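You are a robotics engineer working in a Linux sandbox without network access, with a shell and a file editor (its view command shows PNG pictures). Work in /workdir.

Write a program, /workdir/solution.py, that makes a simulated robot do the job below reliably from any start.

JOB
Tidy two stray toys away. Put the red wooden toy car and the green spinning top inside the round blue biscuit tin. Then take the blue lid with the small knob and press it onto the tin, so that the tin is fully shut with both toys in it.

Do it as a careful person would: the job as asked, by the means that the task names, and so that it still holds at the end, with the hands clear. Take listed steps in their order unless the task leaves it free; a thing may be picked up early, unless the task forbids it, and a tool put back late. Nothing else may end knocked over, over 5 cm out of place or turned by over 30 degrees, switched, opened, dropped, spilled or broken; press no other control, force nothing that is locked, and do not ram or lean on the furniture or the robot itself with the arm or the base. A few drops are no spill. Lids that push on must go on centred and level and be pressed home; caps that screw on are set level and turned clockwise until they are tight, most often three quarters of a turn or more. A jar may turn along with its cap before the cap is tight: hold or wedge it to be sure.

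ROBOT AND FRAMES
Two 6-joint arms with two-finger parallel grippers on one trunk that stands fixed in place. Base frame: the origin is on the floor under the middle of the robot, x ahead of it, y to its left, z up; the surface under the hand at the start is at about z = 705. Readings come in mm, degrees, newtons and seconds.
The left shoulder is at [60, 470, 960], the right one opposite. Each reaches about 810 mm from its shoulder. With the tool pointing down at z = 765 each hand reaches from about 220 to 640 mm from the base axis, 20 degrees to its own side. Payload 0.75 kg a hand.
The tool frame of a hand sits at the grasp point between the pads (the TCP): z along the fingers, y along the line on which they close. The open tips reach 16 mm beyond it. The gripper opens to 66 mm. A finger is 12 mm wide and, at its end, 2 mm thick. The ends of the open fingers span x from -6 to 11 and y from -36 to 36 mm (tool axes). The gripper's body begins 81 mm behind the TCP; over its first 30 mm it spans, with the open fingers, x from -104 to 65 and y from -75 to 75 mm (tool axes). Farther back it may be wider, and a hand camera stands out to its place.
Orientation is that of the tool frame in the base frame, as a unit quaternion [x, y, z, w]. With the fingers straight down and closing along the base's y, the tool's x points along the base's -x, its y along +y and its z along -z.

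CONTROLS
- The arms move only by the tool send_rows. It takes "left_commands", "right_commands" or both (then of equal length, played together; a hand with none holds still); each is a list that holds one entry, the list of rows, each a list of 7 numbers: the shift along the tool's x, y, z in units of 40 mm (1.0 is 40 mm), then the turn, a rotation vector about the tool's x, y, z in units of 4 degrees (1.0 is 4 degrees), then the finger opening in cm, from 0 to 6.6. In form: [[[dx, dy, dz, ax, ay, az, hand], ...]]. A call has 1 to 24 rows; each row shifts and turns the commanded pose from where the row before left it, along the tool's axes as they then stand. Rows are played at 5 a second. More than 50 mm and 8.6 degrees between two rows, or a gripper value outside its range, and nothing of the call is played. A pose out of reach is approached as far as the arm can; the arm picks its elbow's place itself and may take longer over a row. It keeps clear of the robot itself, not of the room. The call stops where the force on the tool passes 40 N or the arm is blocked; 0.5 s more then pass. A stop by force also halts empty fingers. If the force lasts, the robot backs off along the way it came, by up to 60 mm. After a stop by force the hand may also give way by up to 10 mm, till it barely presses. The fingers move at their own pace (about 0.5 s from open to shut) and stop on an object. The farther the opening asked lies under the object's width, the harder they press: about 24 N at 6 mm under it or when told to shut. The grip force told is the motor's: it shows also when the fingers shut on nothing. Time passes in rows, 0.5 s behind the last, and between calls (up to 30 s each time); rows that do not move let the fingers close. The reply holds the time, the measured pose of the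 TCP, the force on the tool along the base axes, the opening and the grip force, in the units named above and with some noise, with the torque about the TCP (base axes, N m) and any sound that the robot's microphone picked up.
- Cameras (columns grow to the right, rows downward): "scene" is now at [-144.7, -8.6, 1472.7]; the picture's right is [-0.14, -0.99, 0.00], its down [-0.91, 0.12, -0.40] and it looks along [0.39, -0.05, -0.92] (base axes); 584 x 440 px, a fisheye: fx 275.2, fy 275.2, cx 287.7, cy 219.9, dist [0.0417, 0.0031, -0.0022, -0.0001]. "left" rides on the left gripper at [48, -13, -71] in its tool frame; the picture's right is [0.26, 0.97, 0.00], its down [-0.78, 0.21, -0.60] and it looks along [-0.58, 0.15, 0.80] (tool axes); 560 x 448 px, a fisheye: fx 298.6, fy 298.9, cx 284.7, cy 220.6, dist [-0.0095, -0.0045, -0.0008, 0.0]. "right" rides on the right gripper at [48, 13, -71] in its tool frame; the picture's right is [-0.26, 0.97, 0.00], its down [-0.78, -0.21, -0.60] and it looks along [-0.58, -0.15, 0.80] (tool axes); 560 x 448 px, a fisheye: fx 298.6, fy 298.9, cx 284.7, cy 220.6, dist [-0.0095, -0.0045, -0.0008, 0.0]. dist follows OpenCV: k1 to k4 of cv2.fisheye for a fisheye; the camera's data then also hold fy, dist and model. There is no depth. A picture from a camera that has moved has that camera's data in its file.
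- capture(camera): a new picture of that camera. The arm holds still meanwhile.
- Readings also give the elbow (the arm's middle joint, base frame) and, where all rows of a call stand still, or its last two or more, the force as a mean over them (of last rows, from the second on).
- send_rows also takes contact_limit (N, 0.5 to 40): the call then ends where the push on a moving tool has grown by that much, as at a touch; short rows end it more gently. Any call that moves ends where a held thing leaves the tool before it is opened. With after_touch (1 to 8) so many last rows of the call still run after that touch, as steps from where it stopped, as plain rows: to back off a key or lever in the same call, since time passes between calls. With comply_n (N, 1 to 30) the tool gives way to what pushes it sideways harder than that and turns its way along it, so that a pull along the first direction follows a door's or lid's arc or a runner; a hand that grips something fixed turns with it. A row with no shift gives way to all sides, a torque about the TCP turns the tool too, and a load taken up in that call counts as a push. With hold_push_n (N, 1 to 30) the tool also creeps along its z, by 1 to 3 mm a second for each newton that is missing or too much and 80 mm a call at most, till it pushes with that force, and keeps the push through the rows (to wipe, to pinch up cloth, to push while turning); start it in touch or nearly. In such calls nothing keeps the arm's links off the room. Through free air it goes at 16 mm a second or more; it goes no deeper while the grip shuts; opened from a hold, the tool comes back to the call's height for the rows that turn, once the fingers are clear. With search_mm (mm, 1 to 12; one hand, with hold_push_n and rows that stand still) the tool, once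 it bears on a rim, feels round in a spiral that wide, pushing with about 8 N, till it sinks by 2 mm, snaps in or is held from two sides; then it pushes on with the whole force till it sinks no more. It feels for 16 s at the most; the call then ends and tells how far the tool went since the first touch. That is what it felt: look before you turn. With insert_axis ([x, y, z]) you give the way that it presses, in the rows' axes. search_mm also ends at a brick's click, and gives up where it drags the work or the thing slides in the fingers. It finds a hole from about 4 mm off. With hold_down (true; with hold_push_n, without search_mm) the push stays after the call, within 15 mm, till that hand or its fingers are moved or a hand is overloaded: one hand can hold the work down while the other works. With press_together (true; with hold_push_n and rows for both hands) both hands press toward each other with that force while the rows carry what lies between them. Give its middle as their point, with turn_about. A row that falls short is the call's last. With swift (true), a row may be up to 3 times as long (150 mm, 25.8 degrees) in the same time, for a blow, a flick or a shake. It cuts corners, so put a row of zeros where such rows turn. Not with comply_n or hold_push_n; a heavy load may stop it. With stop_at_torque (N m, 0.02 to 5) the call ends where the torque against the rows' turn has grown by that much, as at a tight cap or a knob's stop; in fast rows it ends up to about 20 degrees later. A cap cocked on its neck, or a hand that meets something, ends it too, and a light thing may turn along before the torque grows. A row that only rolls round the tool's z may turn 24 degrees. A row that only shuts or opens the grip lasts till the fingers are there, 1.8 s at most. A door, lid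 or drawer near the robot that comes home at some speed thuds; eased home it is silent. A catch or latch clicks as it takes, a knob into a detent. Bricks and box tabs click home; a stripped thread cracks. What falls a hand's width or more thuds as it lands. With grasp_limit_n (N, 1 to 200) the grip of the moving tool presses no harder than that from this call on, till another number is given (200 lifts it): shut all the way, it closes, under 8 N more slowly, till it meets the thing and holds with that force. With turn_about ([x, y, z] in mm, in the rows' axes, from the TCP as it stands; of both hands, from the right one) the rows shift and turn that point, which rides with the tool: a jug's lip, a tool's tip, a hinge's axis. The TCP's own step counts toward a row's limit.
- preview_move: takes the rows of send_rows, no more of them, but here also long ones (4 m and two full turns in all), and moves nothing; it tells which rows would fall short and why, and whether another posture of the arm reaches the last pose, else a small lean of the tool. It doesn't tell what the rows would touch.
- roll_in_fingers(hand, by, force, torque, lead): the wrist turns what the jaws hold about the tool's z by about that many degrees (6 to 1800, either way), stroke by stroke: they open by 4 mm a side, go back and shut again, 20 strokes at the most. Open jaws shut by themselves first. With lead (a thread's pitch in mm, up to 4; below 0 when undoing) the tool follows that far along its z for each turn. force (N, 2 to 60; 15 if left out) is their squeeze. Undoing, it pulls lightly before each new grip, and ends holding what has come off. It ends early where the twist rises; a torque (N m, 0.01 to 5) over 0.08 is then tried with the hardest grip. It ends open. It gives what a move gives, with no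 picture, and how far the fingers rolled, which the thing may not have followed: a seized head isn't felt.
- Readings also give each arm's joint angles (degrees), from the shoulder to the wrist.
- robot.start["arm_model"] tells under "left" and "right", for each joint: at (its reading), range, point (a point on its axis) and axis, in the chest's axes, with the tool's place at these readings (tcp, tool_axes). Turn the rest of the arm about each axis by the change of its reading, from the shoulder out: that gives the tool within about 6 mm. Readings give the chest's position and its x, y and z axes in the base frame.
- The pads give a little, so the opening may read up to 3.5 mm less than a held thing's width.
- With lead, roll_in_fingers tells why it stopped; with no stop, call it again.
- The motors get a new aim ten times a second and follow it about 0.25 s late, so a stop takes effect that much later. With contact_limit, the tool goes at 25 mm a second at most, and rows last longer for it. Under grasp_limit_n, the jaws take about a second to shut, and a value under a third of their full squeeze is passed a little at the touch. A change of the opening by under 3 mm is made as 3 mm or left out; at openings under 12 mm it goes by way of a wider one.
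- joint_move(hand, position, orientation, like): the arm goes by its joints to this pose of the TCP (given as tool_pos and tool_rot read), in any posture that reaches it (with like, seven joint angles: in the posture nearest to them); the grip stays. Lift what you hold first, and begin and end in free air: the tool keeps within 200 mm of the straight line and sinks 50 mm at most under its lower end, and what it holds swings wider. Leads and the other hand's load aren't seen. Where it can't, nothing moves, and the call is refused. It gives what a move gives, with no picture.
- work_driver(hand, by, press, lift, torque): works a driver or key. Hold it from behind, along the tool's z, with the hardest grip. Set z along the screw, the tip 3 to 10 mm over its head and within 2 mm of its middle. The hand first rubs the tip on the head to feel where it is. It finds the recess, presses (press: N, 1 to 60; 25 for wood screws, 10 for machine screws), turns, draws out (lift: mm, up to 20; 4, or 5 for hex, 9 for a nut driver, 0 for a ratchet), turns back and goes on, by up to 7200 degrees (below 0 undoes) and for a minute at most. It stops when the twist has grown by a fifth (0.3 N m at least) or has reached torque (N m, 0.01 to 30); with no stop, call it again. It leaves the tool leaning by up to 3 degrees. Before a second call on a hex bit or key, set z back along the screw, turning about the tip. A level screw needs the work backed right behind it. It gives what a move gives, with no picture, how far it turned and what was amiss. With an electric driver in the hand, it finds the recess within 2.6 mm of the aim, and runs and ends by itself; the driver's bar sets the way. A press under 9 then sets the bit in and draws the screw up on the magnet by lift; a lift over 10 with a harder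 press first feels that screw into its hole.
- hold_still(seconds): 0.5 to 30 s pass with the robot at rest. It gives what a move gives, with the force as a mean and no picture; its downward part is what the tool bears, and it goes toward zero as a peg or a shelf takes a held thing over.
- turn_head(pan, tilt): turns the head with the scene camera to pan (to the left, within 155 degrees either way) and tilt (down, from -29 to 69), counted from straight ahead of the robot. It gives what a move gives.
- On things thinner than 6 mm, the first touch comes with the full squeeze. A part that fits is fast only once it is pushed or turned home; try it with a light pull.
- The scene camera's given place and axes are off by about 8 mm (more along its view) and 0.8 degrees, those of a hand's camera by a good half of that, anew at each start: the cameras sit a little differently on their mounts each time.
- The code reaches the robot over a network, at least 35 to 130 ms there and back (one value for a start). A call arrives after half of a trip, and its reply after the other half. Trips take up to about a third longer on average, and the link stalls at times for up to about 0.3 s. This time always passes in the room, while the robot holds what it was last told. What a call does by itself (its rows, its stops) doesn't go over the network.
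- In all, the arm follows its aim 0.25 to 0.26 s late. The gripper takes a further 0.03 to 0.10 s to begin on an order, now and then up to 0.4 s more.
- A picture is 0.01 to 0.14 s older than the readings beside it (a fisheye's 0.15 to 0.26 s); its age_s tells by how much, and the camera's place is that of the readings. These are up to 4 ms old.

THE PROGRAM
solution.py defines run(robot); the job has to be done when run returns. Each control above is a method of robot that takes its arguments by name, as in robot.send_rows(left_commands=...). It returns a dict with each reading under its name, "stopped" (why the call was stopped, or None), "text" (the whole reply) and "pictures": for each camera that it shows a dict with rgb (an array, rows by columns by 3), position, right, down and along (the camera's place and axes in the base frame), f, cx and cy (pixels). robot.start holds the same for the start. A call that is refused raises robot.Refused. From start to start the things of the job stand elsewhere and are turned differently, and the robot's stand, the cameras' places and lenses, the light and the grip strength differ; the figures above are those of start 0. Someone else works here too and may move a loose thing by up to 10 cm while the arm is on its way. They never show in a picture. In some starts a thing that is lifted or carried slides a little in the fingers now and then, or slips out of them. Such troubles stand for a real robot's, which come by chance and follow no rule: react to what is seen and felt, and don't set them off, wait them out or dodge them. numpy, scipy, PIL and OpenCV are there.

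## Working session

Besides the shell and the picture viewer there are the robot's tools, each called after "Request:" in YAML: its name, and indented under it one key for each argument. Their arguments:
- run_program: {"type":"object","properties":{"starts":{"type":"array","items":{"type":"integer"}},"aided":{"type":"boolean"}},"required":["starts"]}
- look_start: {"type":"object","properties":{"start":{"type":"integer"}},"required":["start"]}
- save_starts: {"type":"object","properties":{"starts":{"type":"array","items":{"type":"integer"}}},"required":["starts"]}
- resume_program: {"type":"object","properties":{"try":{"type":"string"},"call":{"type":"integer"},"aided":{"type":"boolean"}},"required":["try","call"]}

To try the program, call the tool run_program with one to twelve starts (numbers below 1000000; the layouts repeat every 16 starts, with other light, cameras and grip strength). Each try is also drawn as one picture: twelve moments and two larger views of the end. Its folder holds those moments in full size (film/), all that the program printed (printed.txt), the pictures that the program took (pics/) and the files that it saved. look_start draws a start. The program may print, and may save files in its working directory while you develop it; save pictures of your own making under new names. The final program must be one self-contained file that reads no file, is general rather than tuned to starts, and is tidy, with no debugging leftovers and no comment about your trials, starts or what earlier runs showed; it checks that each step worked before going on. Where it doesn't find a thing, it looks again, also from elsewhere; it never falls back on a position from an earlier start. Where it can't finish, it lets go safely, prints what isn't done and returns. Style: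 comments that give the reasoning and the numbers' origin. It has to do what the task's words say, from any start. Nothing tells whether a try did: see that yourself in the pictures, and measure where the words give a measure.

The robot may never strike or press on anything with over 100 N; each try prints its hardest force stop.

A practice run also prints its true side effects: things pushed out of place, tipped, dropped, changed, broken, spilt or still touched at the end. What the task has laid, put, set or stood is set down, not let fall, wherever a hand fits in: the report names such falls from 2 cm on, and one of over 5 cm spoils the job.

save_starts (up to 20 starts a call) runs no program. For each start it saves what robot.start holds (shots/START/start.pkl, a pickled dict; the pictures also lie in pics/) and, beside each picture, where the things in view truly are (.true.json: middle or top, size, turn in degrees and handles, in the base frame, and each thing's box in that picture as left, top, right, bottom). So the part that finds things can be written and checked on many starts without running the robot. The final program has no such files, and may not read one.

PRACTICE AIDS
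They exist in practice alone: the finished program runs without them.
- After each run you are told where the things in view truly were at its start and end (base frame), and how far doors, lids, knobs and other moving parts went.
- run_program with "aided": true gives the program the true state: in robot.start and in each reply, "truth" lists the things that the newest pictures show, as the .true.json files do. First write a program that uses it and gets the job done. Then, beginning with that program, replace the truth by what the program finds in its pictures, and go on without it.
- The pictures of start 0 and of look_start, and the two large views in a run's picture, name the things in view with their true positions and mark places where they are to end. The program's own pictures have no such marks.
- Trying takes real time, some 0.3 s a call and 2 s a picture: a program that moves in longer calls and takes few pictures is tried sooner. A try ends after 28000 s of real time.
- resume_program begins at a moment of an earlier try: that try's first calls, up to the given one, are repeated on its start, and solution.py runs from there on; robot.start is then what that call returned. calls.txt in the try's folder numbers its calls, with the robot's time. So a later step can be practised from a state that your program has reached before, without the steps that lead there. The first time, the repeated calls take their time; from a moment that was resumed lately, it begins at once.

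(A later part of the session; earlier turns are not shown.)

```bash
cd /workdir && cat src/p5_job.py
```

```text
# ---------------------------------------------------------------- the job

NAMES = {TIN: 'the tin', LID: 'the lid', CAR: 'the red car', TOP: 'the green top'}
TOYS = (CAR, TOP)       # the bigger one first, while the tin is empty
OTHER = {'left': 'right', 'right': 'left'}
# Views for the calibration: the thing aimed at, distance, lean and roll (degrees). They differ
# widely in the wrist's angles, so that each joint's offset shows.
SURVEY = {'right': [(TIN, 280, 25, 45), (TIN, 300, 0, 0), (LID, 280, 0, 75), (LID, 300, 25, 0),
                    (LID, 280, 0, -75), (TIN, 280, 15, -50)],
          'left': [(TIN, 280, 20, 60), (TIN, 330, 8, 0), (TIN, 280, 30, 10), (TIN, 280, 20, -70),
                   (TIN, 250, 8, -30)]}
# Views aimed at these spots cover all of the table that the arms can reach.
SWEEP = combinations((340, 520), range(-440, 441, 220), [TABLE]).T
CLOSE = 250.            # from this distance a camera takes in the whole tin, at under 1 mm a pixel


class Unfinished(Exception):
    """The job can't be taken further."""


class Load:
    """A thing in a hand: its pose there, the width held and the tool's pose where it was taken."""

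    def __init__(self, arm, thing, width):
        self.arm, self.shape, self.width, self.home = arm, thing.shape, width, arm.pose
        self.held = arm.pose.inverse() @ thing.pose

    @property
    def thing(self):
        return Thing(self.shape, self.arm.pose @ self.held)

    @property
    def lost(self):
        """Fingers that are told to shut close fully once the thing has left them."""
        return self.arm.opening < self.width / 3

    def measure(self):
        """Look how the thing now sits in the fingers; gives the most that a part of it has slid."""
        if self.lost:
            raise Setback(f'{NAMES[self.shape]} has slipped out')
        before = self.thing
        now = find_held(self.arm.look(), before)
        dbg('held', now.p - before.p, rot_log(now.pose.R @ before.pose.R.T) / DEG, round(now.score, 2), self.arm.opening)  # DEV
        if now.score < .3:      # from so close, half of its outline or more should fit
            raise Setback(f'{NAMES[self.shape]} sits badly in the fingers')
        self.held = self.arm.pose.inverse() @ now.pose
        return np.linalg.norm(now.skin - before.skin, axis=1).max()


class Job:
    """What is known of the scene, and the steps. A step that goes wrong raises a Setback."""

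    def __init__(self, robot):
        self.link = Link(robot)
        self.arms = {side: Arm(self.link, side) for side in MIRROR}
        self.out = set(MIRROR)  # the sides whose arms aren't parked
        self.slack = ROUGH      # until the arms are calibrated
        self.known = {}         # each thing where it was last seen or let go
        self.packed = set()     # the toys that were seen in the tin
        self.views = []         # the views of the thing that was last located
        self.load = None
        self.failed = {shape: [] for shape in NAMES}    # the grasps that have come to nothing

    # ---- keeping the arms out of each other's way

    def park(self, *sides):
        for side in sorted(self.out.intersection(sides)):
            arm = self.arms[side]
            arm.rise()
            arm.swing(arm.parked)
            arm.anchor()
            self.out.remove(side)

    def use(self, side):
        self.park(OTHER[side])
        self.out.add(side)
        return self.arms[side]

    # ---- finding things

    def besides(self, shape):
        return [thing for thing in self.known.values() if thing.shape is not shape]

    @property
    def inside(self):
        return [self.known[toy] for toy in TOYS if toy in self.packed]

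    def overview(self):
        self.park(*MIRROR)
        return View(self.link.picture('scene'))

    def look_at(self, spot, distance, roll=0.):
        """A steep view of a spot from the nearer free hand; None if it can't get there."""
        nearer = 'left' if spot[1] > 0 else 'right'
        arm = self.use(OTHER[self.load.arm.side] if self.load else nearer)
        pose = arm.viewpoint(spot, distance, 0, roll * DEG)
        if pose is None:
            return None
        arm.rise()
        arm.swing(arm.cruising(pose))
        return arm.look()

    def follow(self, view, thing, slack):
        """The thing as this view shows it: where it was or, if it has been moved, near by."""
        others = self.besides(thing.shape)
        again = (fit_toy if thing.shape in TOYS else fit)(view, thing, slack, others=others)
        if again.score > FOUND and thing.score > SURE:      # a doubtful match is not built on
            return again
        return find(view, thing.shape, near=thing.p, slack=self.slack, others=others)

    def searching(self, shape):
        """Where to look for a thing (spot, distance, roll), the likeliest place first."""
        last = self.known.get(shape)
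        if last:
            yield last.middle, CLOSE, 0
        last = find(self.overview(), shape, slack=ROUGH, others=self.besides(shape)) or last
        if last:
            yield from ((last.middle, 300, roll) for roll in (0, 70, -70))
        first = last.p if last else SWEEP.mean(0)
        for spot in SWEEP[np.argsort(flat_distance(SWEEP, first))]:
            yield spot, 330, 0

    def locate(self, shape):
        """Find a thing anew, and measure it in a close view that is aimed at it."""
        for spot, distance, roll in self.searching(shape):
            view = self.look_at(spot, distance, roll)
            thing = view and find(view, shape, slack=self.slack, others=self.besides(shape))
            self.views = [view]
            if thing and (distance > CLOSE or flat_distance(thing.middle, spot) > 40):
                self.views.append(self.look_at(thing.middle, CLOSE, roll) or view)
                thing = self.follow(self.views[1], thing, self.slack)
            dbg('locate', NAMES[shape], spot, thing and (thing.middle, round(thing.score, 2)), te(thing))  # DEV
            if thing:
                self.known[shape] = thing
                return thing
        raise Unfinished(f'{NAMES[shape]} was not found')

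    def lookout(self, distance):
        """Bring the free hand to where it sees the tin from its own side, under the loaded hand."""
        arm = self.arms[OTHER[self.load.arm.side]]
        self.out.add(arm.side)
        arm.rise()
        arm.swing(arm.viewpoint(self.known[TIN].middle, distance, 28 * DEG) or arm.pose)
        return arm

    def watch_tin(self, view):
        """The tin as the free hand sees it while the other one is over it; None if it has gone.

        The loaded hand may hide half of it, and the two arms agree to within about 4 mm.
        """
        tin = self.known[TIN]
        seen = fit(view, tin, others=[self.load.thing, *self.besides(TIN)])
        dbg('watch', seen.p - tin.p, round(seen.score, 2), te(seen))  # DEV
        return seen if seen.score > .4 and flat_distance(seen.p, tin.p) < 8 else None

    def look_into_tin(self):
        """Locate the tin and see which toys lie in it."""
        tin = self.locate(TIN)
        view, self.packed = self.views[-1], set()
        for shape in TOYS:
            spot = patch_in_tin(view, shape, tin)
            if spot is None:
                continue
            self.packed.add(shape)
            toy = find_toy(view, shape, TIN_FLOOR, tin.p, TIN_RADIUS, others=self.besides(shape))
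            dbg('in tin', NAMES[shape], spot - tin.p, toy and (toy.middle - tin.p, round(toy.score, 2)))  # DEV
            if toy is None:     # it leans on something: only its place is known
                toy = self.known.get(shape) or Thing(shape, shape.rests[0])
                toy = Thing(shape, toy.pose.moved(spot - toy.middle))
            self.known[shape] = toy

    def survey(self):
        """Find the tin and the lid, and calibrate both arms on them."""
        self.link.call('turn_head', pan=0, tilt=55)     # this puts the table in the view's middle
        view = self.overview()
        for shape in NAMES:
            thing = find(view, shape, slack=ROUGH, others=self.besides(shape))
            dbg('scene', NAMES[shape], thing and (thing.middle, round(thing.score, 2)), te(thing))  # DEV
            if thing:
                self.known[shape] = thing
            elif shape not in TOYS:
                self.locate(shape)
        sightings = []
        for side in MIRROR:
            arm = self.use(side)
            for aim, distance, lean, roll in SURVEY[side]:
                pose = arm.viewpoint(self.known[aim].p + 40 * UP, distance, lean * DEG, roll * DEG)
                if pose is None:
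                    continue
                arm.swing(pose)
                view = arm.look()
                tin = find_round(view, TIN, near=self.known[TIN].p, slack=ROUGH)
                lid = find_round(view, LID, near=self.known[LID].p, slack=ROUGH,
                                 others=[tin or self.known[TIN]])
                sightings += [(view, t) for t in (tin, lid) if t and t.score > FOUND]
        self.known[TIN], self.known[LID] = calibrate(self.arms, sightings)
        dbg('survey', len(sightings), te(self.known[TIN]), te(self.known[LID]))  # DEV
        self.slack = RESTING

    # ---- taking and letting go

    def approach(self, shape, plan):
        """Bring a hand before a thing, and measure that once more; plan(thing) gives the grasp.

        A thing that has shifted by more than the planned room allows for is planned for again;
        one that has been moved well away is located anew, with what now lies round it.
        """
        for _ in range(3):
            thing = self.known[shape]
            grasp = plan(thing)
            if grasp is None:
                raise Unfinished(f'no hand can take {NAMES[shape]} to the tin')
            arm, before = self.use(grasp.side), thing.pose @ grasp.tool @ Pose((0, 0, -RUN_UP))
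            arm.rise()
            arm.grip = opening_for(grasp.width)
            arm.swing(arm.cruising(before))
            arm.line(before)
            again = self.follow(arm.look(), thing, UNTURNED)
            dbg('last look', round(grasp.cost), again and (again.p - thing.p, round(again.pose.angle_to(thing.pose) / DEG), round(again.score, 2)))  # DEV
            self.known[shape] = again or thing
            if again is None:       # it may only be hard to see from this side
                self.failed[shape].append(grasp)
            if again is None or flat_distance(again.p, thing.p) > 25:
                raise Setback(f'{NAMES[shape]} is not where it was')
            if flat_distance(again.p, thing.p) < 6 and again.pose.angle_to(thing.pose) < 10 * DEG:
                break
        return grasp

    def take(self, shape, plan):
        """Take a thing and lift it."""
        grasp = self.approach(shape, plan)
        self.failed[shape].append(grasp)        # this counts only if it has to be taken again
        arm, tool = self.arms[grasp.side], self.known[shape].pose @ grasp.tool
        for short in (30, 10):
            arm.line(tool @ Pose((0, 0, -short)), 6)
            arm.settle(tool @ Pose((0, 0, -short)), 2, 3)
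        arm.line(tool, 3)
        arm.settle(tool, 3.5, 1)
        arm.set_grip(0)
        dbg('gripped', arm.side, arm.opening, arm.pose.p - tool.p, 'lean', round(lean_of(tool.R) / DEG), 'bend', round((arm.q[2] - UPPER_SKEW) / DEG))  # DEV
        if abs(arm.opening - grasp.width) > 7:  # twice what the pads may give
            raise Setback(f'the fingers missed {NAMES[shape]}')
        self.load = Load(arm, self.known.pop(shape), grasp.width)
        arm.line(arm.pose.moved(20 * UP), 7, free=False)
        arm.rise()
        self.load.measure()
        return self.load

    def let_go(self, arm):
        """Open the fingers a little and lift the hand clear."""
        if self.load and self.load.arm is arm:
            self.known[self.load.shape], self.load = self.load.thing, None
        arm.set_grip(min(OPEN, arm.opening + PLAY + 1))
        arm.line(arm.pose.moved(20 * UP), 7, free=False)
        arm.rise()
        arm.grip = OPEN

    def recover(self):
        """After a setback: put back what is still held, and lift the hands clear."""
        load = self.load
        if load:
            load.arm.set_grip(0)
            if load.lost:       # the search for it begins below the hand
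                self.known[load.shape] = Thing(load.shape, Pose((*load.thing.middle[:2], TABLE)))
                self.load = None
            else:
                arm = self.use(load.arm.side)
                arm.rise()
                arm.swing(arm.cruising(load.home), CARRYING)
                arm.line(load.home.moved(30 * UP))
                arm.lower(load.home)
                self.let_go(arm)
        for arm in self.arms.values():
            if arm.pose.p[2] < CRUISE - 10:
                self.let_go(arm)
            arm.grip = OPEN

    # ---- the toys

    def put_in(self, shape):
        """Take a toy and set it down in the tin."""
        toy, tin = self.locate(shape), self.known[TIN]
        if flat_distance(toy.middle, tin.p) < TIN_RADIUS:
            self.packed.add(shape)
            return
        loose = np.vstack([clutter(self.views, toy.p, list(self.known.values())),
                           *(thing.skin for thing in self.besides(shape) if thing is not tin)])

        def plan(thing):
            grasp = toy_grasp(thing, tin, self.inside, loose, self.failed[shape])
            # The hand's body reaches 75 mm to either side, so that near the wall it may not fit.
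            if grasp is None and flat_distance(thing.middle, tin.p) < TIN_RADIUS + 75:
                self.make_room(thing)
                raise Setback(f'{NAMES[shape]} lay too close to the tin')
            return grasp
        load = self.take(shape, plan)
        if not any(self.set_down(load) for _ in range(3)):
            raise Setback(f'{NAMES[shape]} could not be lowered into the tin')

    def make_room(self, toy):
        """Draw the tin 35 mm away from a toy, with the shut fingertips hooked behind its rim.

        Shut, the fingers are 26 mm across at the TCP: put in 25 mm from the wall's outside, they
        meet it after 11 mm.
        """
        tin = self.known[TIN]
        away = heading(bearing(tin.p - toy.middle))
        spot = tin.p + (TIN_RADIUS - 25) * away + TIN_HEIGHT * UP
        side = min(MIRROR, key=lambda side: flat_distance(spot + 46 * away, shoulder(side)))
        arm, tool = self.use(side), Pose(spot, tool_axes(bearing(spot - shoulder(side)), 10 * DEG))
        arm.rise()
        arm.grip = 0
        arm.swing(arm.cruising(tool))
        arm.line(tool.moved(30 * UP))
        arm.settle(tool.moved(30 * UP), 3, 2)
        for way in (0, 11 + 35, 30):        # in, along, and back off the wall
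            arm.line(tool.moved(way * away), 5, free=False)
        arm.rise()

    def set_down(self, load):
        """Lower a toy into the tin and let go; False if it has to be brought over the tin anew."""
        arm, tin = self.use(load.arm.side), self.known[TIN]

        def plan(like=None):
            return setting_down(arm.side, load.shape, load.held, load.width, tin, self.inside, like)
        tool, cost = plan()
        dbg('place', round(min(cost, 999)), tool and (round(lean_of(tool.R) / DEG), (tool @ load.held).p - tin.p, 'bend', round((inverse(arm.side, tool)[2] - UPPER_SKEW) / DEG)))  # DEV
        if cost > 100:
            raise Setback(f'there is no way to set {NAMES[load.shape]} down as it is held')
        arm.rise()
        arm.swing(arm.cruising(tool), CARRYING)
        watcher = self.lookout(450)     # 100 mm clear of the loaded hand, however that is turned
        for height in (105, 45):        # just over the rim, and half way down
            arm.line(tool.moved(height * UP), 12)
            arm.settle(tool.moved(height * UP), 3, 2)
            if not self.watch_tin(watcher.look()):
                arm.rise()
                self.look_into_tin()
                return False
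            if load.measure() > 4:      # it has slid by more than the planned room allows for
                tool, cost = plan(like=tool)
                dbg('slid', round(min(cost, 999)))  # DEV
                if cost > 60:
                    return False
        arm.line(tool.moved(15 * UP), 8)
        arm.lower(tool)
        dbg('down', arm.pose.p - tool.p, arm.force)  # DEV
        self.let_go(arm)
        return True

    # ---- the lid

    def put_lid_on(self):
        """Take the lid, seat it and press it home."""
        self.locate(LID)
        load = self.take(LID, lambda lid: lid_grasp(lid, self.known[TIN]))
        if not any(self.hover(load) for _ in range(3)):
            raise Setback('the tin would not stay still')
        self.seat(load)
        self.known[LID], self.load = load.thing, None
        self.press(load.arm)
        # Each camera shows a shut lid within 4 mm of its height and 2.5 degrees of level.
        shut = Thing(LID, Pose(self.known[TIN].p + SHUT * UP))
        seen = [fit(arm.look(), shut, LOOSE) for arm in self.arms.values()]
        dbg('end', [(round(lid.p[2] - shut.p[2], 1), round(lean_of(-lid.pose.R) / DEG, 1)) for lid in seen], self.link.latched, tl())  # DEV
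        level = all(lid.score > .4 and lid.p[2] < shut.p[2] + 6 and lean_of(-lid.pose.R) < 3.5 * DEG
                    for lid in seen)
        if not (level and self.link.latched):
            raise Setback('the lid is not shut')

    def hover(self, load):
        """Hold the lid level, 4 mm over the middle of the tin; False if the tin has been moved."""
        arm, tin = self.use(load.arm.side), self.known[TIN]
        if strain(arm.side, lid_over(arm.side, load.held, tin, SHUT)) >= 100:
            raise Setback('the tin is out of reach')
        arm.swing(arm.cruising(lid_over(arm.side, load.held, tin, SHUT)), CARRYING)
        watcher = self.lookout(350)
        for gap in (35, 14):            # at the last, the rim still shows under the lid
            tool = lid_over(arm.side, load.held, tin, TIN_HEIGHT + gap)
            arm.line(tool, 8)
            arm.settle(tool, 2, 3)
            load.measure()
            view = watcher.look()
            seen = self.watch_tin(view)
            if not seen:
                self.locate(TIN)
                return False
        # The watcher's own error drops out of the offset between the lid and the tin that it sees.
        offset = fit(view, load.thing, LOOSE).p - seen.p
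        middle = load.thing.p - offset
        dbg('offset', offset, 'kin', load.thing.p - tin.p, tl())  # DEV
        for gap in (10, 7, 4, 4, 4, 4, 4):
            if gap > 4 or flat_distance(load.thing.p, middle) > .6:
                arm.nudge(load.held.p, (*middle[:2], TABLE + TIN_HEIGHT + gap))
        watcher.look(); dbg('hover', load.thing.p - middle, tl())  # DEV
        return True

    def seat(self, load):
        """Lower the lid until it lies on the rim.

        It goes on only within 2 mm of the middle. Otherwise it cocks: one side drops outside the
        tin and the other rides on the rim, 7 mm or more too high. Eased off and drawn toward its
        high side, the side that has dropped hooks the tin and centres it.
        """
        arm, high = load.arm, np.zeros(3)
        for _ in range(5):
            arm.nudge(load.held.p, (*(load.thing.p + 4 * high)[:2], TABLE + SHUT - 2), free=False)
            load.measure()
            lid = load.thing
            dbg('low', lid.p - self.known[TIN].p, lid.pose.R[:2, 2] / DEG, arm.force, tl())  # DEV
            if self.link.latched or lid.p[2] < TABLE + SHUT + 4:
                return
            high = -heading(bearing(lid.pose.R[:, 2]))
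            for drawn in (0, 7, 7):
                arm.nudge(load.held.p, lid.p + 2 * UP + drawn * high, 1, free=False)
        raise Setback('the lid would not go on')

    def press(self, arm):
        """Press the lid until it snaps, then lift the hand.

        The open fingers press on either side of the knob, so that they can't pull the lid off
        again. Each step of 2 mm adds about 4 N; the last stays short of the robot's stop at 40 N.
        """
        arm.set_grip(2 * KNOB_WIDTH)
        for _ in range(20):
            dbg('press', arm.pose.p - self.known[TIN].p, arm.force, self.link.latched)  # DEV
            if np.linalg.norm(arm.force) > (20 if self.link.latched else 31):
                break
            arm.send([arm.aim.moved(-2 * UP)] * 2)
        arm.line(arm.pose.moved(20 * UP), 7, free=False)
        arm.rise()

    # ---- the whole

    def advance(self):
        """Do the first step that isn't done; True once the tin is shut."""
        if self.slack is ROUGH:
            self.survey()
        if len(self.packed) < len(TOYS):
            self.look_into_tin()
        for shape in TOYS:
            if shape not in self.packed:
                self.put_in(shape)
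                return False
        self.put_lid_on()
        return True

    def work(self):
        """Three rounds do the job if nothing goes wrong; the others are for setbacks."""
        for _ in range(20):
            try:
                self.recover()
                if self.advance():
                    return
            except Setback as setback:
                print(f'Trying again: {setback}.')
        raise Unfinished('too many setbacks')

    def withdraw(self):
        """Put back whatever is held and park both arms."""
        for _ in range(3):
            try:
                self.recover()
                self.park(*MIRROR)
                return
            except (Setback, self.link.robot.Refused) as setback:
                print(f'The hands are not clear yet: {setback}.')


def run(robot):
    job = Job(robot)
    try:
        job.work()
    except (Unfinished, robot.Refused) as reason:
        undone = [f'{NAMES[toy]} is not in the tin' for toy in TOYS if toy not in job.packed]
        print(f'Not done: {", ".join(undone + ["the tin is not shut"])} ({reason}).')
    finally:
        job.withdraw()
```

```bash
cd /workdir && cat src/p4_plan.py
```

```text
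# ---------------------------------------------------------------- choosing where to take and put
# Many poses are tried and the cheapest is taken. Their costs share one scale: 100 rules a pose
# out, and 1 is about as bad as a lean of 10 degrees or as 2 mm less room than is wanted.

TIN_FLOOR = TABLE + 4
# Boxes round the hand behind its fingers (tool axes, from the task and from pictures): the rail,
# the camera, the bracket and the wrist.
HAND = np.array([[(-32, -75, -115), (28, 75, -75)], [(25, -28, -85), (65, 28, -58)],
                 [(-106, -25, -130), (-30, 25, -81)], [(-35, -35, -240), (35, 35, -100)]], float)
HAND_CORNERS = np.array([corner for box in HAND for corner in product(*box.T)])
PAD_MIDDLE = 2.5        # the pads' middle line lies this far along the tool's x
RUN_UP = 45.            # the last look at a thing is taken this far before the grasp
SHUT = 72.              # the height of the lid's skirt over the table when it lies on the tin's rim
KNOB_GRIP = 33.5        # the TCP's height over the skirt: the fingertips end 4 mm over the lid
PLAY = 8.               # the fingers open by this much to let go: there is little room in the tin


def hand_room(tools, opening, points):
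    """For each of a stack of tool poses, the least distance between the hand and some points."""
    X = np.float32((points - tools.p[:, None]) @ tools.R).transpose(2, 0, 1)
    x, y, z = X[0], abs(X[1]) - opening / 2, X[2]
    low, high, thick = (np.interp(z, FINGER[:, 0], FINGER[:, k]) for k in (1, 2, 3))
    parts = [(X, box[0], box[1]) for box in HAND]
    parts.append(((x, y, z), (low, 0, FINGER[0, 0]), (high, thick, FINGER[-1, 0])))
    squares = [sum((v - np.clip(v, a, b)) ** 2 for v, a, b in zip(*part)) for part in parts]
    return np.sqrt(np.min(squares, axis=(0, 2), initial=1e4))


def finger_corners(tools, opening):
    """The outer corners of the fingers' sections, for a stack of tool poses."""
    corners = np.array([(x, sign * (opening / 2 + thick), z) for z, *sides, thick in FINGER
                        for x in sides for sign in (1, -1)])
    return tools.p[:, None] + corners @ tools.R.transpose(0, 2, 1)


def floor_room(tools, opening, floor):
    """The hand's heights over a floor. A finger's light touch does no harm: it counts 6 mm more."""
    body = tools.p[:, 2] + (tools.R[:, 2] @ HAND_CORNERS.T).min(1)
    return np.minimum(finger_corners(tools, opening)[..., 2].min(1) + 6, body) - floor


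def wall_room(tools, opening, tin):
    """How far the fingers stay from the tin's wall, on the side of it on which the TCP is."""
    X = finger_corners(tools, opening)
    side = np.sign(flat_distance(tools.p, tin.p) - TIN_RADIUS)[:, None]
    room = side * (flat_distance(X, tin.p) - TIN_RADIUS + 1) - 1        # the wall is 2 mm thick
    return np.where(X[..., 2] < TABLE + TIN_HEIGHT, room, 100).min(1)


def crowding(room, wanted=11.):
    """The cost of having little room. Aims and models together are good to about 4 mm."""
    return .3 * np.maximum(0, wanted - room) ** 2 + 100 * (room < 3)


def lean_of(R):
    """How far a frame's z is from pointing straight down."""
    return np.arccos(np.clip(-R[..., 2, 2], -1, 1))


def add_slow_cost(tools, costs, slow, margin=0.):
    """Add slow(tools) to the costs of just those poses that may end within margin of the best."""
    total, order = np.full(len(costs), np.inf), np.argsort(costs)
    for first in range(0, len(order), 200):
        some = order[first:first + 200]
        if costs[some[0]] > min(total.min() + margin, 100):
            break
        total[some] = costs[some] + slow(Pose(tools.p[some], tools.R[some]))
    return total


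def clutter(views, middle, known):
    """Points on the other toys round a spot: where no view shows anything but strong colour."""
    steps = np.arange(-120, 121, 4.)
    X = combinations(middle[0] + steps, middle[1] + steps, [TABLE + 10]).T
    taken, free = np.zeros((2, len(X)), bool)
    for view in views:
        uv, seen = view.pixels(X), view.visible(X - 8 * UP, known) & view.visible(X, known)
        red, blue = view.sample(view.hues['red'], uv), view.sample(view.hues['blue'], uv)
        coloured = (abs(red) > .25) | (blue > .7) | (blue < -.5)    # red or green, blue, yellow
        taken, free = taken | (seen & coloured), free | (seen & ~coloured)
    # Patches under 12 mm across are scribbles on the table.
    solid = cv2.morphologyEx(np.uint8(taken & ~free).reshape(len(steps), -1), cv2.MORPH_OPEN,
                             np.ones((3, 3), np.uint8))
    return X[solid.ravel() > 0][::2] + 10 * UP


def opening_for(width):
    """10 mm on either side: more would only need more room."""
    return min(OPEN, width + 20)


class Grasp:
    """A way to take a thing: the arm, the tool's pose in the thing's frame and the width held."""

    def __init__(self, side, tool, width, cost):
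        self.side, self.tool, self.width, self.cost = side, tool, width, cost

    def is_like(self, other, degrees):
        return self.side == other.side and self.tool.angle_to(other.tool) < degrees * DEG


def pinches(toy):
    """Where the toy can be pinched: middle, directions, width and costs (toy's frame)."""
    if toy.shape is CAR:    # between its wheels: by its flanks or, on its side, by roof and floor
        if abs(toy.pose.R[2, 1]) < .7:
            return (-3, 0, 36), np.array([[0., 1, 0]]), 2 * CAR_HALF_WIDTH, np.zeros(1)
        return (-5, 0, 34), np.array([[0., 0, 1]]), np.ptp(CAR_PROFILE[:, 1]), np.zeros(1)
    # The top is taken across its band, as squarely as the arm can.
    level = bearing(toy.pose.R.T @ np.cross(toy.pose.R[:, 2], UP))
    round_it, skew = combinations(range(-36, 37, 6), range(-18, 19, 6))
    lines = Rotation.from_euler('ZY', np.c_[level + round_it * DEG, skew * DEG]).as_matrix()[..., 0]
    return (0, 0, 0), lines, 2 * TOP_RADIUS, .04 * skew ** 2


def grasps(toy, side, tin, loose):
    """The ways for one arm to take a toy. loose are points on things that would give way.

    The hand is turned either way round, swung about the line of the pinch, and may stop short.
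    """
    wheels = toy.skin[abs(toy.shape.skin[:, 1]) == WHEEL_OUTSIDE]
    middle, lines, width, costs = pinches(toy)
    opening, loose = opening_for(width), loose[flat_distance(loose, toy.p) < 190]
    k, sign, swing, short = combinations(range(len(lines)), (1, -1), range(-56, 57, 4),
                                         (0, 4, 8, 11))
    y = lines[k] @ toy.pose.R.T * sign[:, None]
    z = Rotation.from_rotvec(y * swing[:, None] * DEG).apply(unit(y * y[:, 2:] - UP))
    R = np.stack([np.cross(y, z), y, z], -1)
    tools = Pose(toy.pose.to_world(middle) - PAD_MIDDLE * R[..., 0] - short[:, None] * z, R)
    cost = (costs[k] + 6 * lean_of(R) + 6 * abs(y[:, 2]) + .05 * short ** 2
            + crowding(floor_room(tools, opening, TABLE) - 1, 10)
            + np.maximum(strain(side, tools), strain(side, Pose(tools.p - RUN_UP * z, R))))

    def slow(some):
        before = Pose(some.p - RUN_UP * some.R[..., 2], some.R)
        room = np.min([wall_room(some, opening, tin), hand_room(some, opening, tin.skin),
                       hand_room(before, opening, tin.skin)], axis=0)
        # Wheels and loose things may be brushed, so 3 mm more room is counted for them.
        return (crowding(room) + crowding(hand_room(some, width, wheels) + 3, 8)
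                + crowding(hand_room(some, opening, loose) + 3, 10))
    cost = add_slow_cost(tools, cost + 100 * (wall_room(tools, opening, tin) < 3), slow, 8)
    return [Grasp(side, toy.pose.inverse() @ Pose(tools.p[i], R[i]), width, cost[i])
            for i in np.flatnonzero(cost < min(cost.min() + 12, 100))]


def turns_over_tin(side, tin):
    """Ways to turn a hand that goes into the tin: rolled anyhow, leaning by up to 35 degrees."""
    choices = combinations(range(-40, 41, 20), range(0, 36, 5), range(-165, 166, 15)) * DEG
    aside, lean, roll = choices[:, (choices[1] > 0) | (choices[0] == 0)]
    angles = np.c_[bearing(tin.p - shoulder(side)) + aside, np.pi / 2 - lean, roll]
    return Rotation.from_euler('ZYX', angles).as_matrix() @ TOOL_AXES


def askew(shape, R):
    """How far a toy would tip over when let go, for a stack of ways in which it may be turned."""
    up = R[:, 2]        # in the toy's axes
    if shape is TOP:    # it may lie with any part of its rim down
        return np.min([abs(np.arcsin(up[:, 2]) - np.arcsin(rest.R[2, 2])) for rest in shape.rests],
                      axis=0)
    return np.arccos(np.clip(np.max([up @ rest.R[2] for rest in shape.rests], axis=0), -1, 1))


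def floor_spots(shape, R, tin, inside):
    """Spots for a toy's middle, from that of the tin, and their costs, for each way it's turned."""
    if shape is CAR and not inside:
        # It goes to one side, so that the top has room on the other. At 34 mm from the middle its
        # corners still are 15 mm from the wall.
        along, beside = unit(R[:, None, :2, 0]), np.array([[0, 1], [-1, 0]])
        aside, ahead = combinations((-34, -28, -22, 22, 28, 34), (-8, 0, 8))[..., None]
        spots, cost = aside * along @ beside + ahead * along, .3 * (34 - abs(aside.T))
    else:
        spots = np.vstack([circle(r, 0, 14)[:, :2] for r in (20, 32, 44, 56)])
        spots, cost = np.broadcast_to(spots, (len(R), *spots.shape)), 0
    skin = (shape.skin[::2] - shape.middle) @ R.transpose(0, 2, 1)
    outline = spots[:, :, None] + skin[:, None, :, :2]
    cost = cost + crowding(TIN_RADIUS - 2 - np.linalg.norm(outline, axis=-1).max(-1))
    if inside:
        plan = np.ones((320, 320), np.uint8)        # the tin from above, a mm a pixel
        for thing in inside:
            hull = cv2.convexHull(np.int32((thing.skin - tin.p)[:, 1::-1] + 160))
            cv2.fillConvexPoly(plan, hull, 0)
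        free = cv2.distanceTransform(plan, cv2.DIST_L2, 5)
        cost = cost + crowding(free[tuple(np.int32(outline + 160).T)].min(0).T, 9)
    return spots, cost


def setting_down(side, shape, held, width, tin, inside, like=None):
    """The best pose of the tool for letting a toy go in the tin, and its cost.

    held is the toy's pose in the hand, and inside are the things that lie in the tin already.
    With like, an earlier choice, the tool is turned as it is there and stays close to it.
    """
    R = like.R[None] if like else turns_over_tin(side, tin)
    # The car should come down on its wheels; the top merely rolls to rest.
    most, dislike = (18 * DEG, 25) if shape is CAR else (45 * DEG, 6)
    R = R[askew(shape, R @ held.R) < most]
    if not len(R):
        return None, np.inf
    spots, cost = floor_spots(shape, R @ held.R, tin, inside)
    cost = cost + (6 * lean_of(R) + dislike * askew(shape, R @ held.R))[:, None]
    if cost.min() >= 40:
        return None, np.inf

    # The toy is let go up to 12 mm over the floor, but only where the hand lacks room.
    turn, spot, gap = np.array([(*index, gap) for index in np.argwhere(cost < 40)
                                for gap in (0, 6, 12)]).T
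    lowest = ((R @ held.R)[:, 2] @ (shape.skin - shape.middle).T).min(1)
    middle = np.c_[tin.p[:2] + spots[turn, spot], TIN_FLOOR + gap - lowest[turn]]
    tools, opening = Pose(middle - R[turn] @ held.to_world(shape.middle), R[turn]), width + PLAY
    cost = (cost[turn, spot] + .8 * gap + crowding(floor_room(tools, opening, TIN_FLOOR), 8)
            + crowding(wall_room(tools, opening, tin))
            + np.maximum(strain(side, tools), strain(side, Pose(tools.p + 100 * UP, tools.R))))
    if like:
        cost += .3 * flat_distance(tools.p, like.p) + 100 * (flat_distance(tools.p, like.p) > 20)
    # The hand comes straight down, so all that lies under the other toy counts as taken too.
    others = np.vstack([np.zeros((0, 3)), *(thing.skin for thing in inside)])
    fixed = np.vstack([tin.skin[tin.skin[:, 2] > TABLE + TIN_HEIGHT], others[::2],
                       others[1::3] * (1, 1, 0) + (TABLE + 20) * UP])
    cost = add_slow_cost(tools, cost, lambda some: crowding(hand_room(some, opening, fixed)))
    best = cost.argmin()
    return Pose(tools.p[best], tools.R[best]), cost[best]


def toy_grasp(toy, tin, inside, loose, failed):
    """The grasp that is best for taking the toy and for setting it down; None if there is none.

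    Grasps like those that have failed count as worse, so that a second try is another one.
    Setting down is slow to plan, so only six clearly different grasps of each arm are followed up.
    """
    found = [grasp for side in MIRROR for grasp in grasps(toy, side, tin, loose)]
    for grasp, other in product(found, failed):
        grasp.cost += 4 * grasp.is_like(other, 20)
    best, least, tried = None, 100., {side: [] for side in MIRROR}
    for grasp in sorted(found, key=lambda g: g.cost):
        done = tried[grasp.side]
        if grasp.cost < least - 3 and len(done) < 6 and not any(grasp.is_like(g, 9) for g in done):
            done.append(grasp)
            held = grasp.tool.inverse()
            _, cost = setting_down(grasp.side, toy.shape, held, grasp.width, tin, inside)
            if grasp.cost + cost < least:
                best, least = grasp, grasp.cost + cost
    return best


def lid_grasp(lid, tin):
    """The grasp on the knob with which an arm best reaches lid and tin; None if neither does."""
    found = []
    for side, lean in product(MIRROR, np.arange(0, 41, 5) * DEG):
        # A lean lowers a corner of the fingertips by 4 mm a radian.
        tool = Pose((KNOB_GRIP + 4 * lean) * UP, tool_axes(bearing(lid.p - shoulder(side)), lean))
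        tool = Pose(lid.p, rot_exp(turn_between(UP, lid.pose.R[:, 2]))) @ tool
        held = tool.inverse() @ lid.pose
        poses = (tool, *(lid_over(side, held, tin, height) for height in (SHUT, SHUT + 50)))
        cost = 12 * lean + max(strain(side, pose) for pose in poses)
        found.append(Grasp(side, held.inverse(), KNOB_WIDTH, cost))
    return min((grasp for grasp in found if grasp.cost < 100), key=lambda g: g.cost, default=None)


def lid_over(side, held, tin, height):
    """The tool's pose that holds the lid level over the tin, its skirt at this height."""
    R = tool_axes(bearing(tin.p - shoulder(side)))
    R = rot_exp(turn_between(R @ held.R[:, 2], UP)) @ R
    return Pose((*tin.p[:2], TABLE + height) - R @ held.p, R)
```

View /workdir/runs/022_start141/film.png

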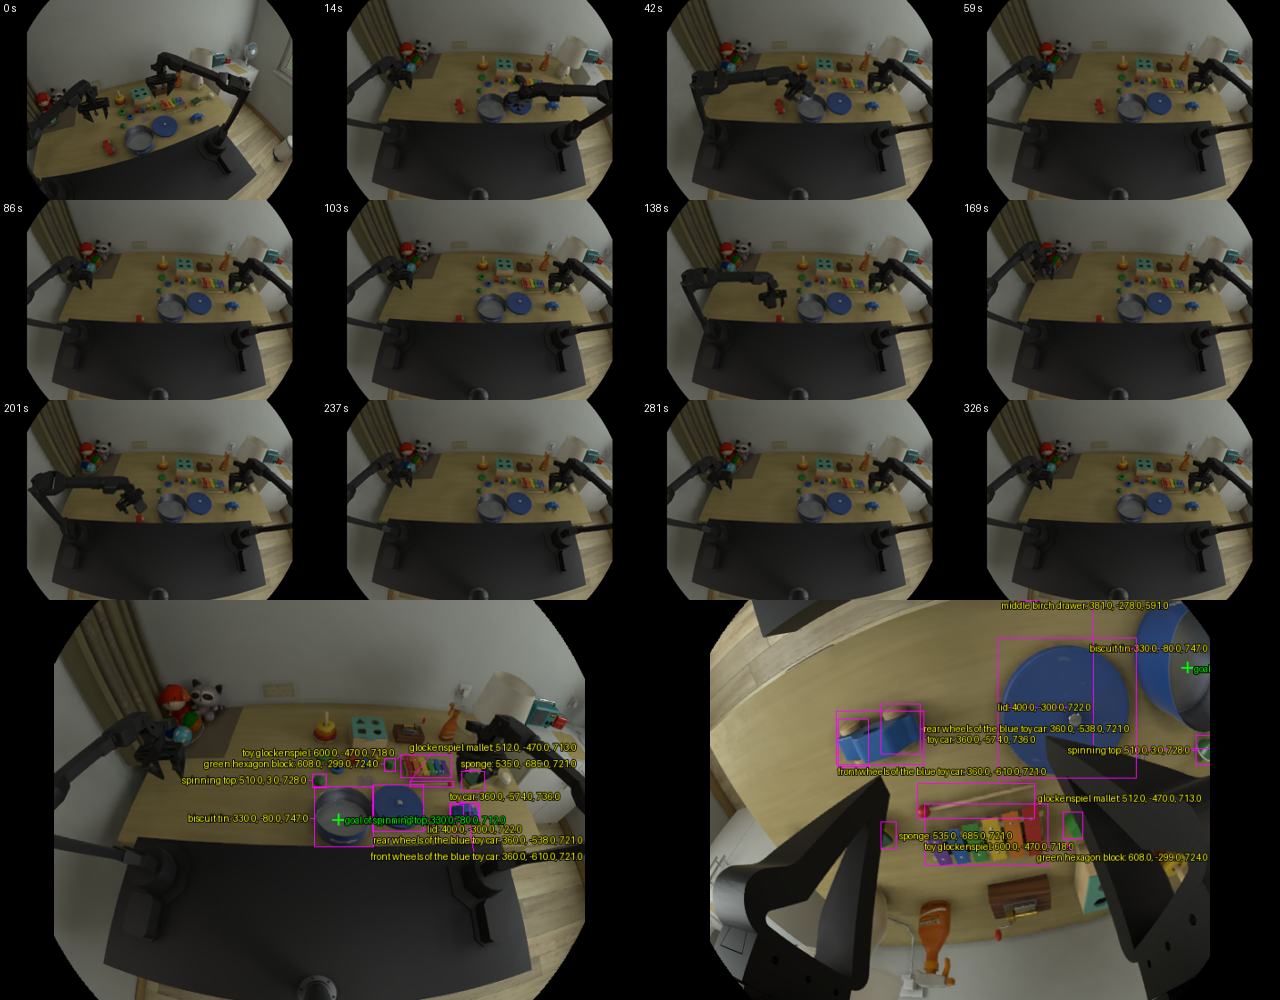

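```bash
cd /workdir && ls runs/022_start141/pics runs/022_start141/film && cat runs/022_start141/calls.txt | sed -n 36,135p | cut -c1-200
```

```text
runs/022_start141/film:
00_0s.png
01_14s.png
02_42s.png
03_59s.png
04_86s.png
05_103s.png
06_138s.png
07_169s.png
08_201s.png
09_237s.png
10_281s.png
11_326s.png

runs/022_start141/pics:
000_left.json
000_left.png
000_right.json
000_right.png
000_scene.json
000_scene.png
007_scene.json
007_scene.png
010_right.json
010_right.png
012_right.json
012_right.png
015_right.json
015_right.png
017_right.json
017_right.png
020_right.json
020_right.png
022_right.json
022_right.png
028_left.json
028_left.png
030_left.json
030_left.png
033_left.json
033_left.png
035_left.json
035_left.png
038_left.json
038_left.png
043_right.json
043_right.png
048_left.json
048_left.png
052_left.json
052_left.png
062_right.json
062_right.png
067_left.json
067_left.png
071_scene.json
071_scene.png
073_left.json
073_left.png
076_left.json
076_left.png
078_left.json
078_left.png
081_left.json
081_left.png
083_left.json
083_left.png
088_left.json
088_left.png
094_left.json
094_left.png
116_right.json
116_right.png
121_left.json
121_left.png
125_scene.json
125_scene.png
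127_left.json
127_left.png
129_left.json
129_left.png
132_left.json
132_left.png
135_left.json
135_left.png
148_left.json
148_left.png
161_right.json
161_right.png
165_left.json
165_left.png
169_scene.json
169_scene.png
171_left.json
171_left.png
173_left.json
173_left.png
176_left.json
176_left.png
178_left.json
178_left.png
182_right.json
182_right.png
187_left.json
187_left.png
191_right.json
191_right.png
196_left.json
196_left.png
200_right.json
200_right.png
204_left.json
204_left.png
209_right.json
209_right.png
211_right.json
211_right.png
213_right.json
213_right.png
36 67.7 s joint_move
37 70.6 s send_rows
38 70.7 s capture
39 75.3 s send_rows
40 77.1 s send_rows
41 77.2 s capture
42 78.9 s send_rows
43 80.3 s send_rows
44 81.6 s send_rows
45 82.8 s send_rows
46 85.9 s send_rows
47 86.8 s joint_move
48 90.0 s send_rows
49 90.2 s capture
50 94.0 s send_rows
51 94.8 s joint_move
52 97.6 s send_rows
53 97.7 s capture
54 102.2 s send_rows
55 103.0 s joint_move
56 103.1 s capture
57 107.0 s send_rows
58 107.2 s capture
59 109.4 s send_rows
60 109.6 s capture
61 114.1 s send_rows
62 114.2 s capture
63 119.3 s send_rows
64 119.4 s capture
65 122.4 s send_rows
66 122.5 s capture
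67 130.7 s send_rows
68 132.2 s send_rows
69 134.2 s send_rows
70 134.3 s capture
71 137.1 s send_rows
72 138.4 s send_rows
73 139.8 s send_rows
74 141.4 s send_rows
75 141.5 s capture
76 142.4 s send_rows
77 143.5 s send_rows
78 144.5 s send_rows
79 145.5 s send_rows
80 147.9 s send_rows
81 149.0 s send_rows
82 150.0 s send_rows
83 151.0 s send_rows
84 156.5 s send_rows
85 157.5 s send_rows
86 158.3 s send_rows
87 160.2 s send_rows
88 162.0 s send_rows
89 163.6 s send_rows
90 169.1 s send_rows
91 170.5 s send_rows
92 171.7 s joint_move
93 174.9 s send_rows
94 175.1 s capture
95 178.7 s send_rows
96 179.5 s joint_move
97 182.6 s send_rows
98 182.7 s capture
99 187.4 s send_rows
100 188.2 s joint_move
101 188.3 s capture
102 192.6 s send_rows
103 192.7 s capture
104 198.0 s send_rows
105 198.1 s capture
106 200.6 s send_rows
107 200.8 s capture
108 206.7 s send_rows
109 208.5 s send_rows
110 208.6 s capture
111 210.1 s send_rows
112 211.3 s send_rows
113 212.2 s send_rows
114 213.0 s send_rows
115 214.0 s send_rows
116 215.6 s send_rows
117 216.7 s send_rows
118 218.3 s send_rows
119 219.8 s send_rows
120 221.2 s send_rows
121 222.2 s send_rows
122 222.4 s capture
123 224.2 s send_rows
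124 225.4 s send_rows
125 227.3 s send_rows
126 229.3 s send_rows
127 231.0 s send_rows
128 232.4 s send_rows
129 233.4 s send_rows
130 236.7 s send_rows
131 237.6 s joint_move
132 240.9 s send_rows
133 241.0 s capture
134 244.6 s send_rows
135 245.4 s joint_move
```

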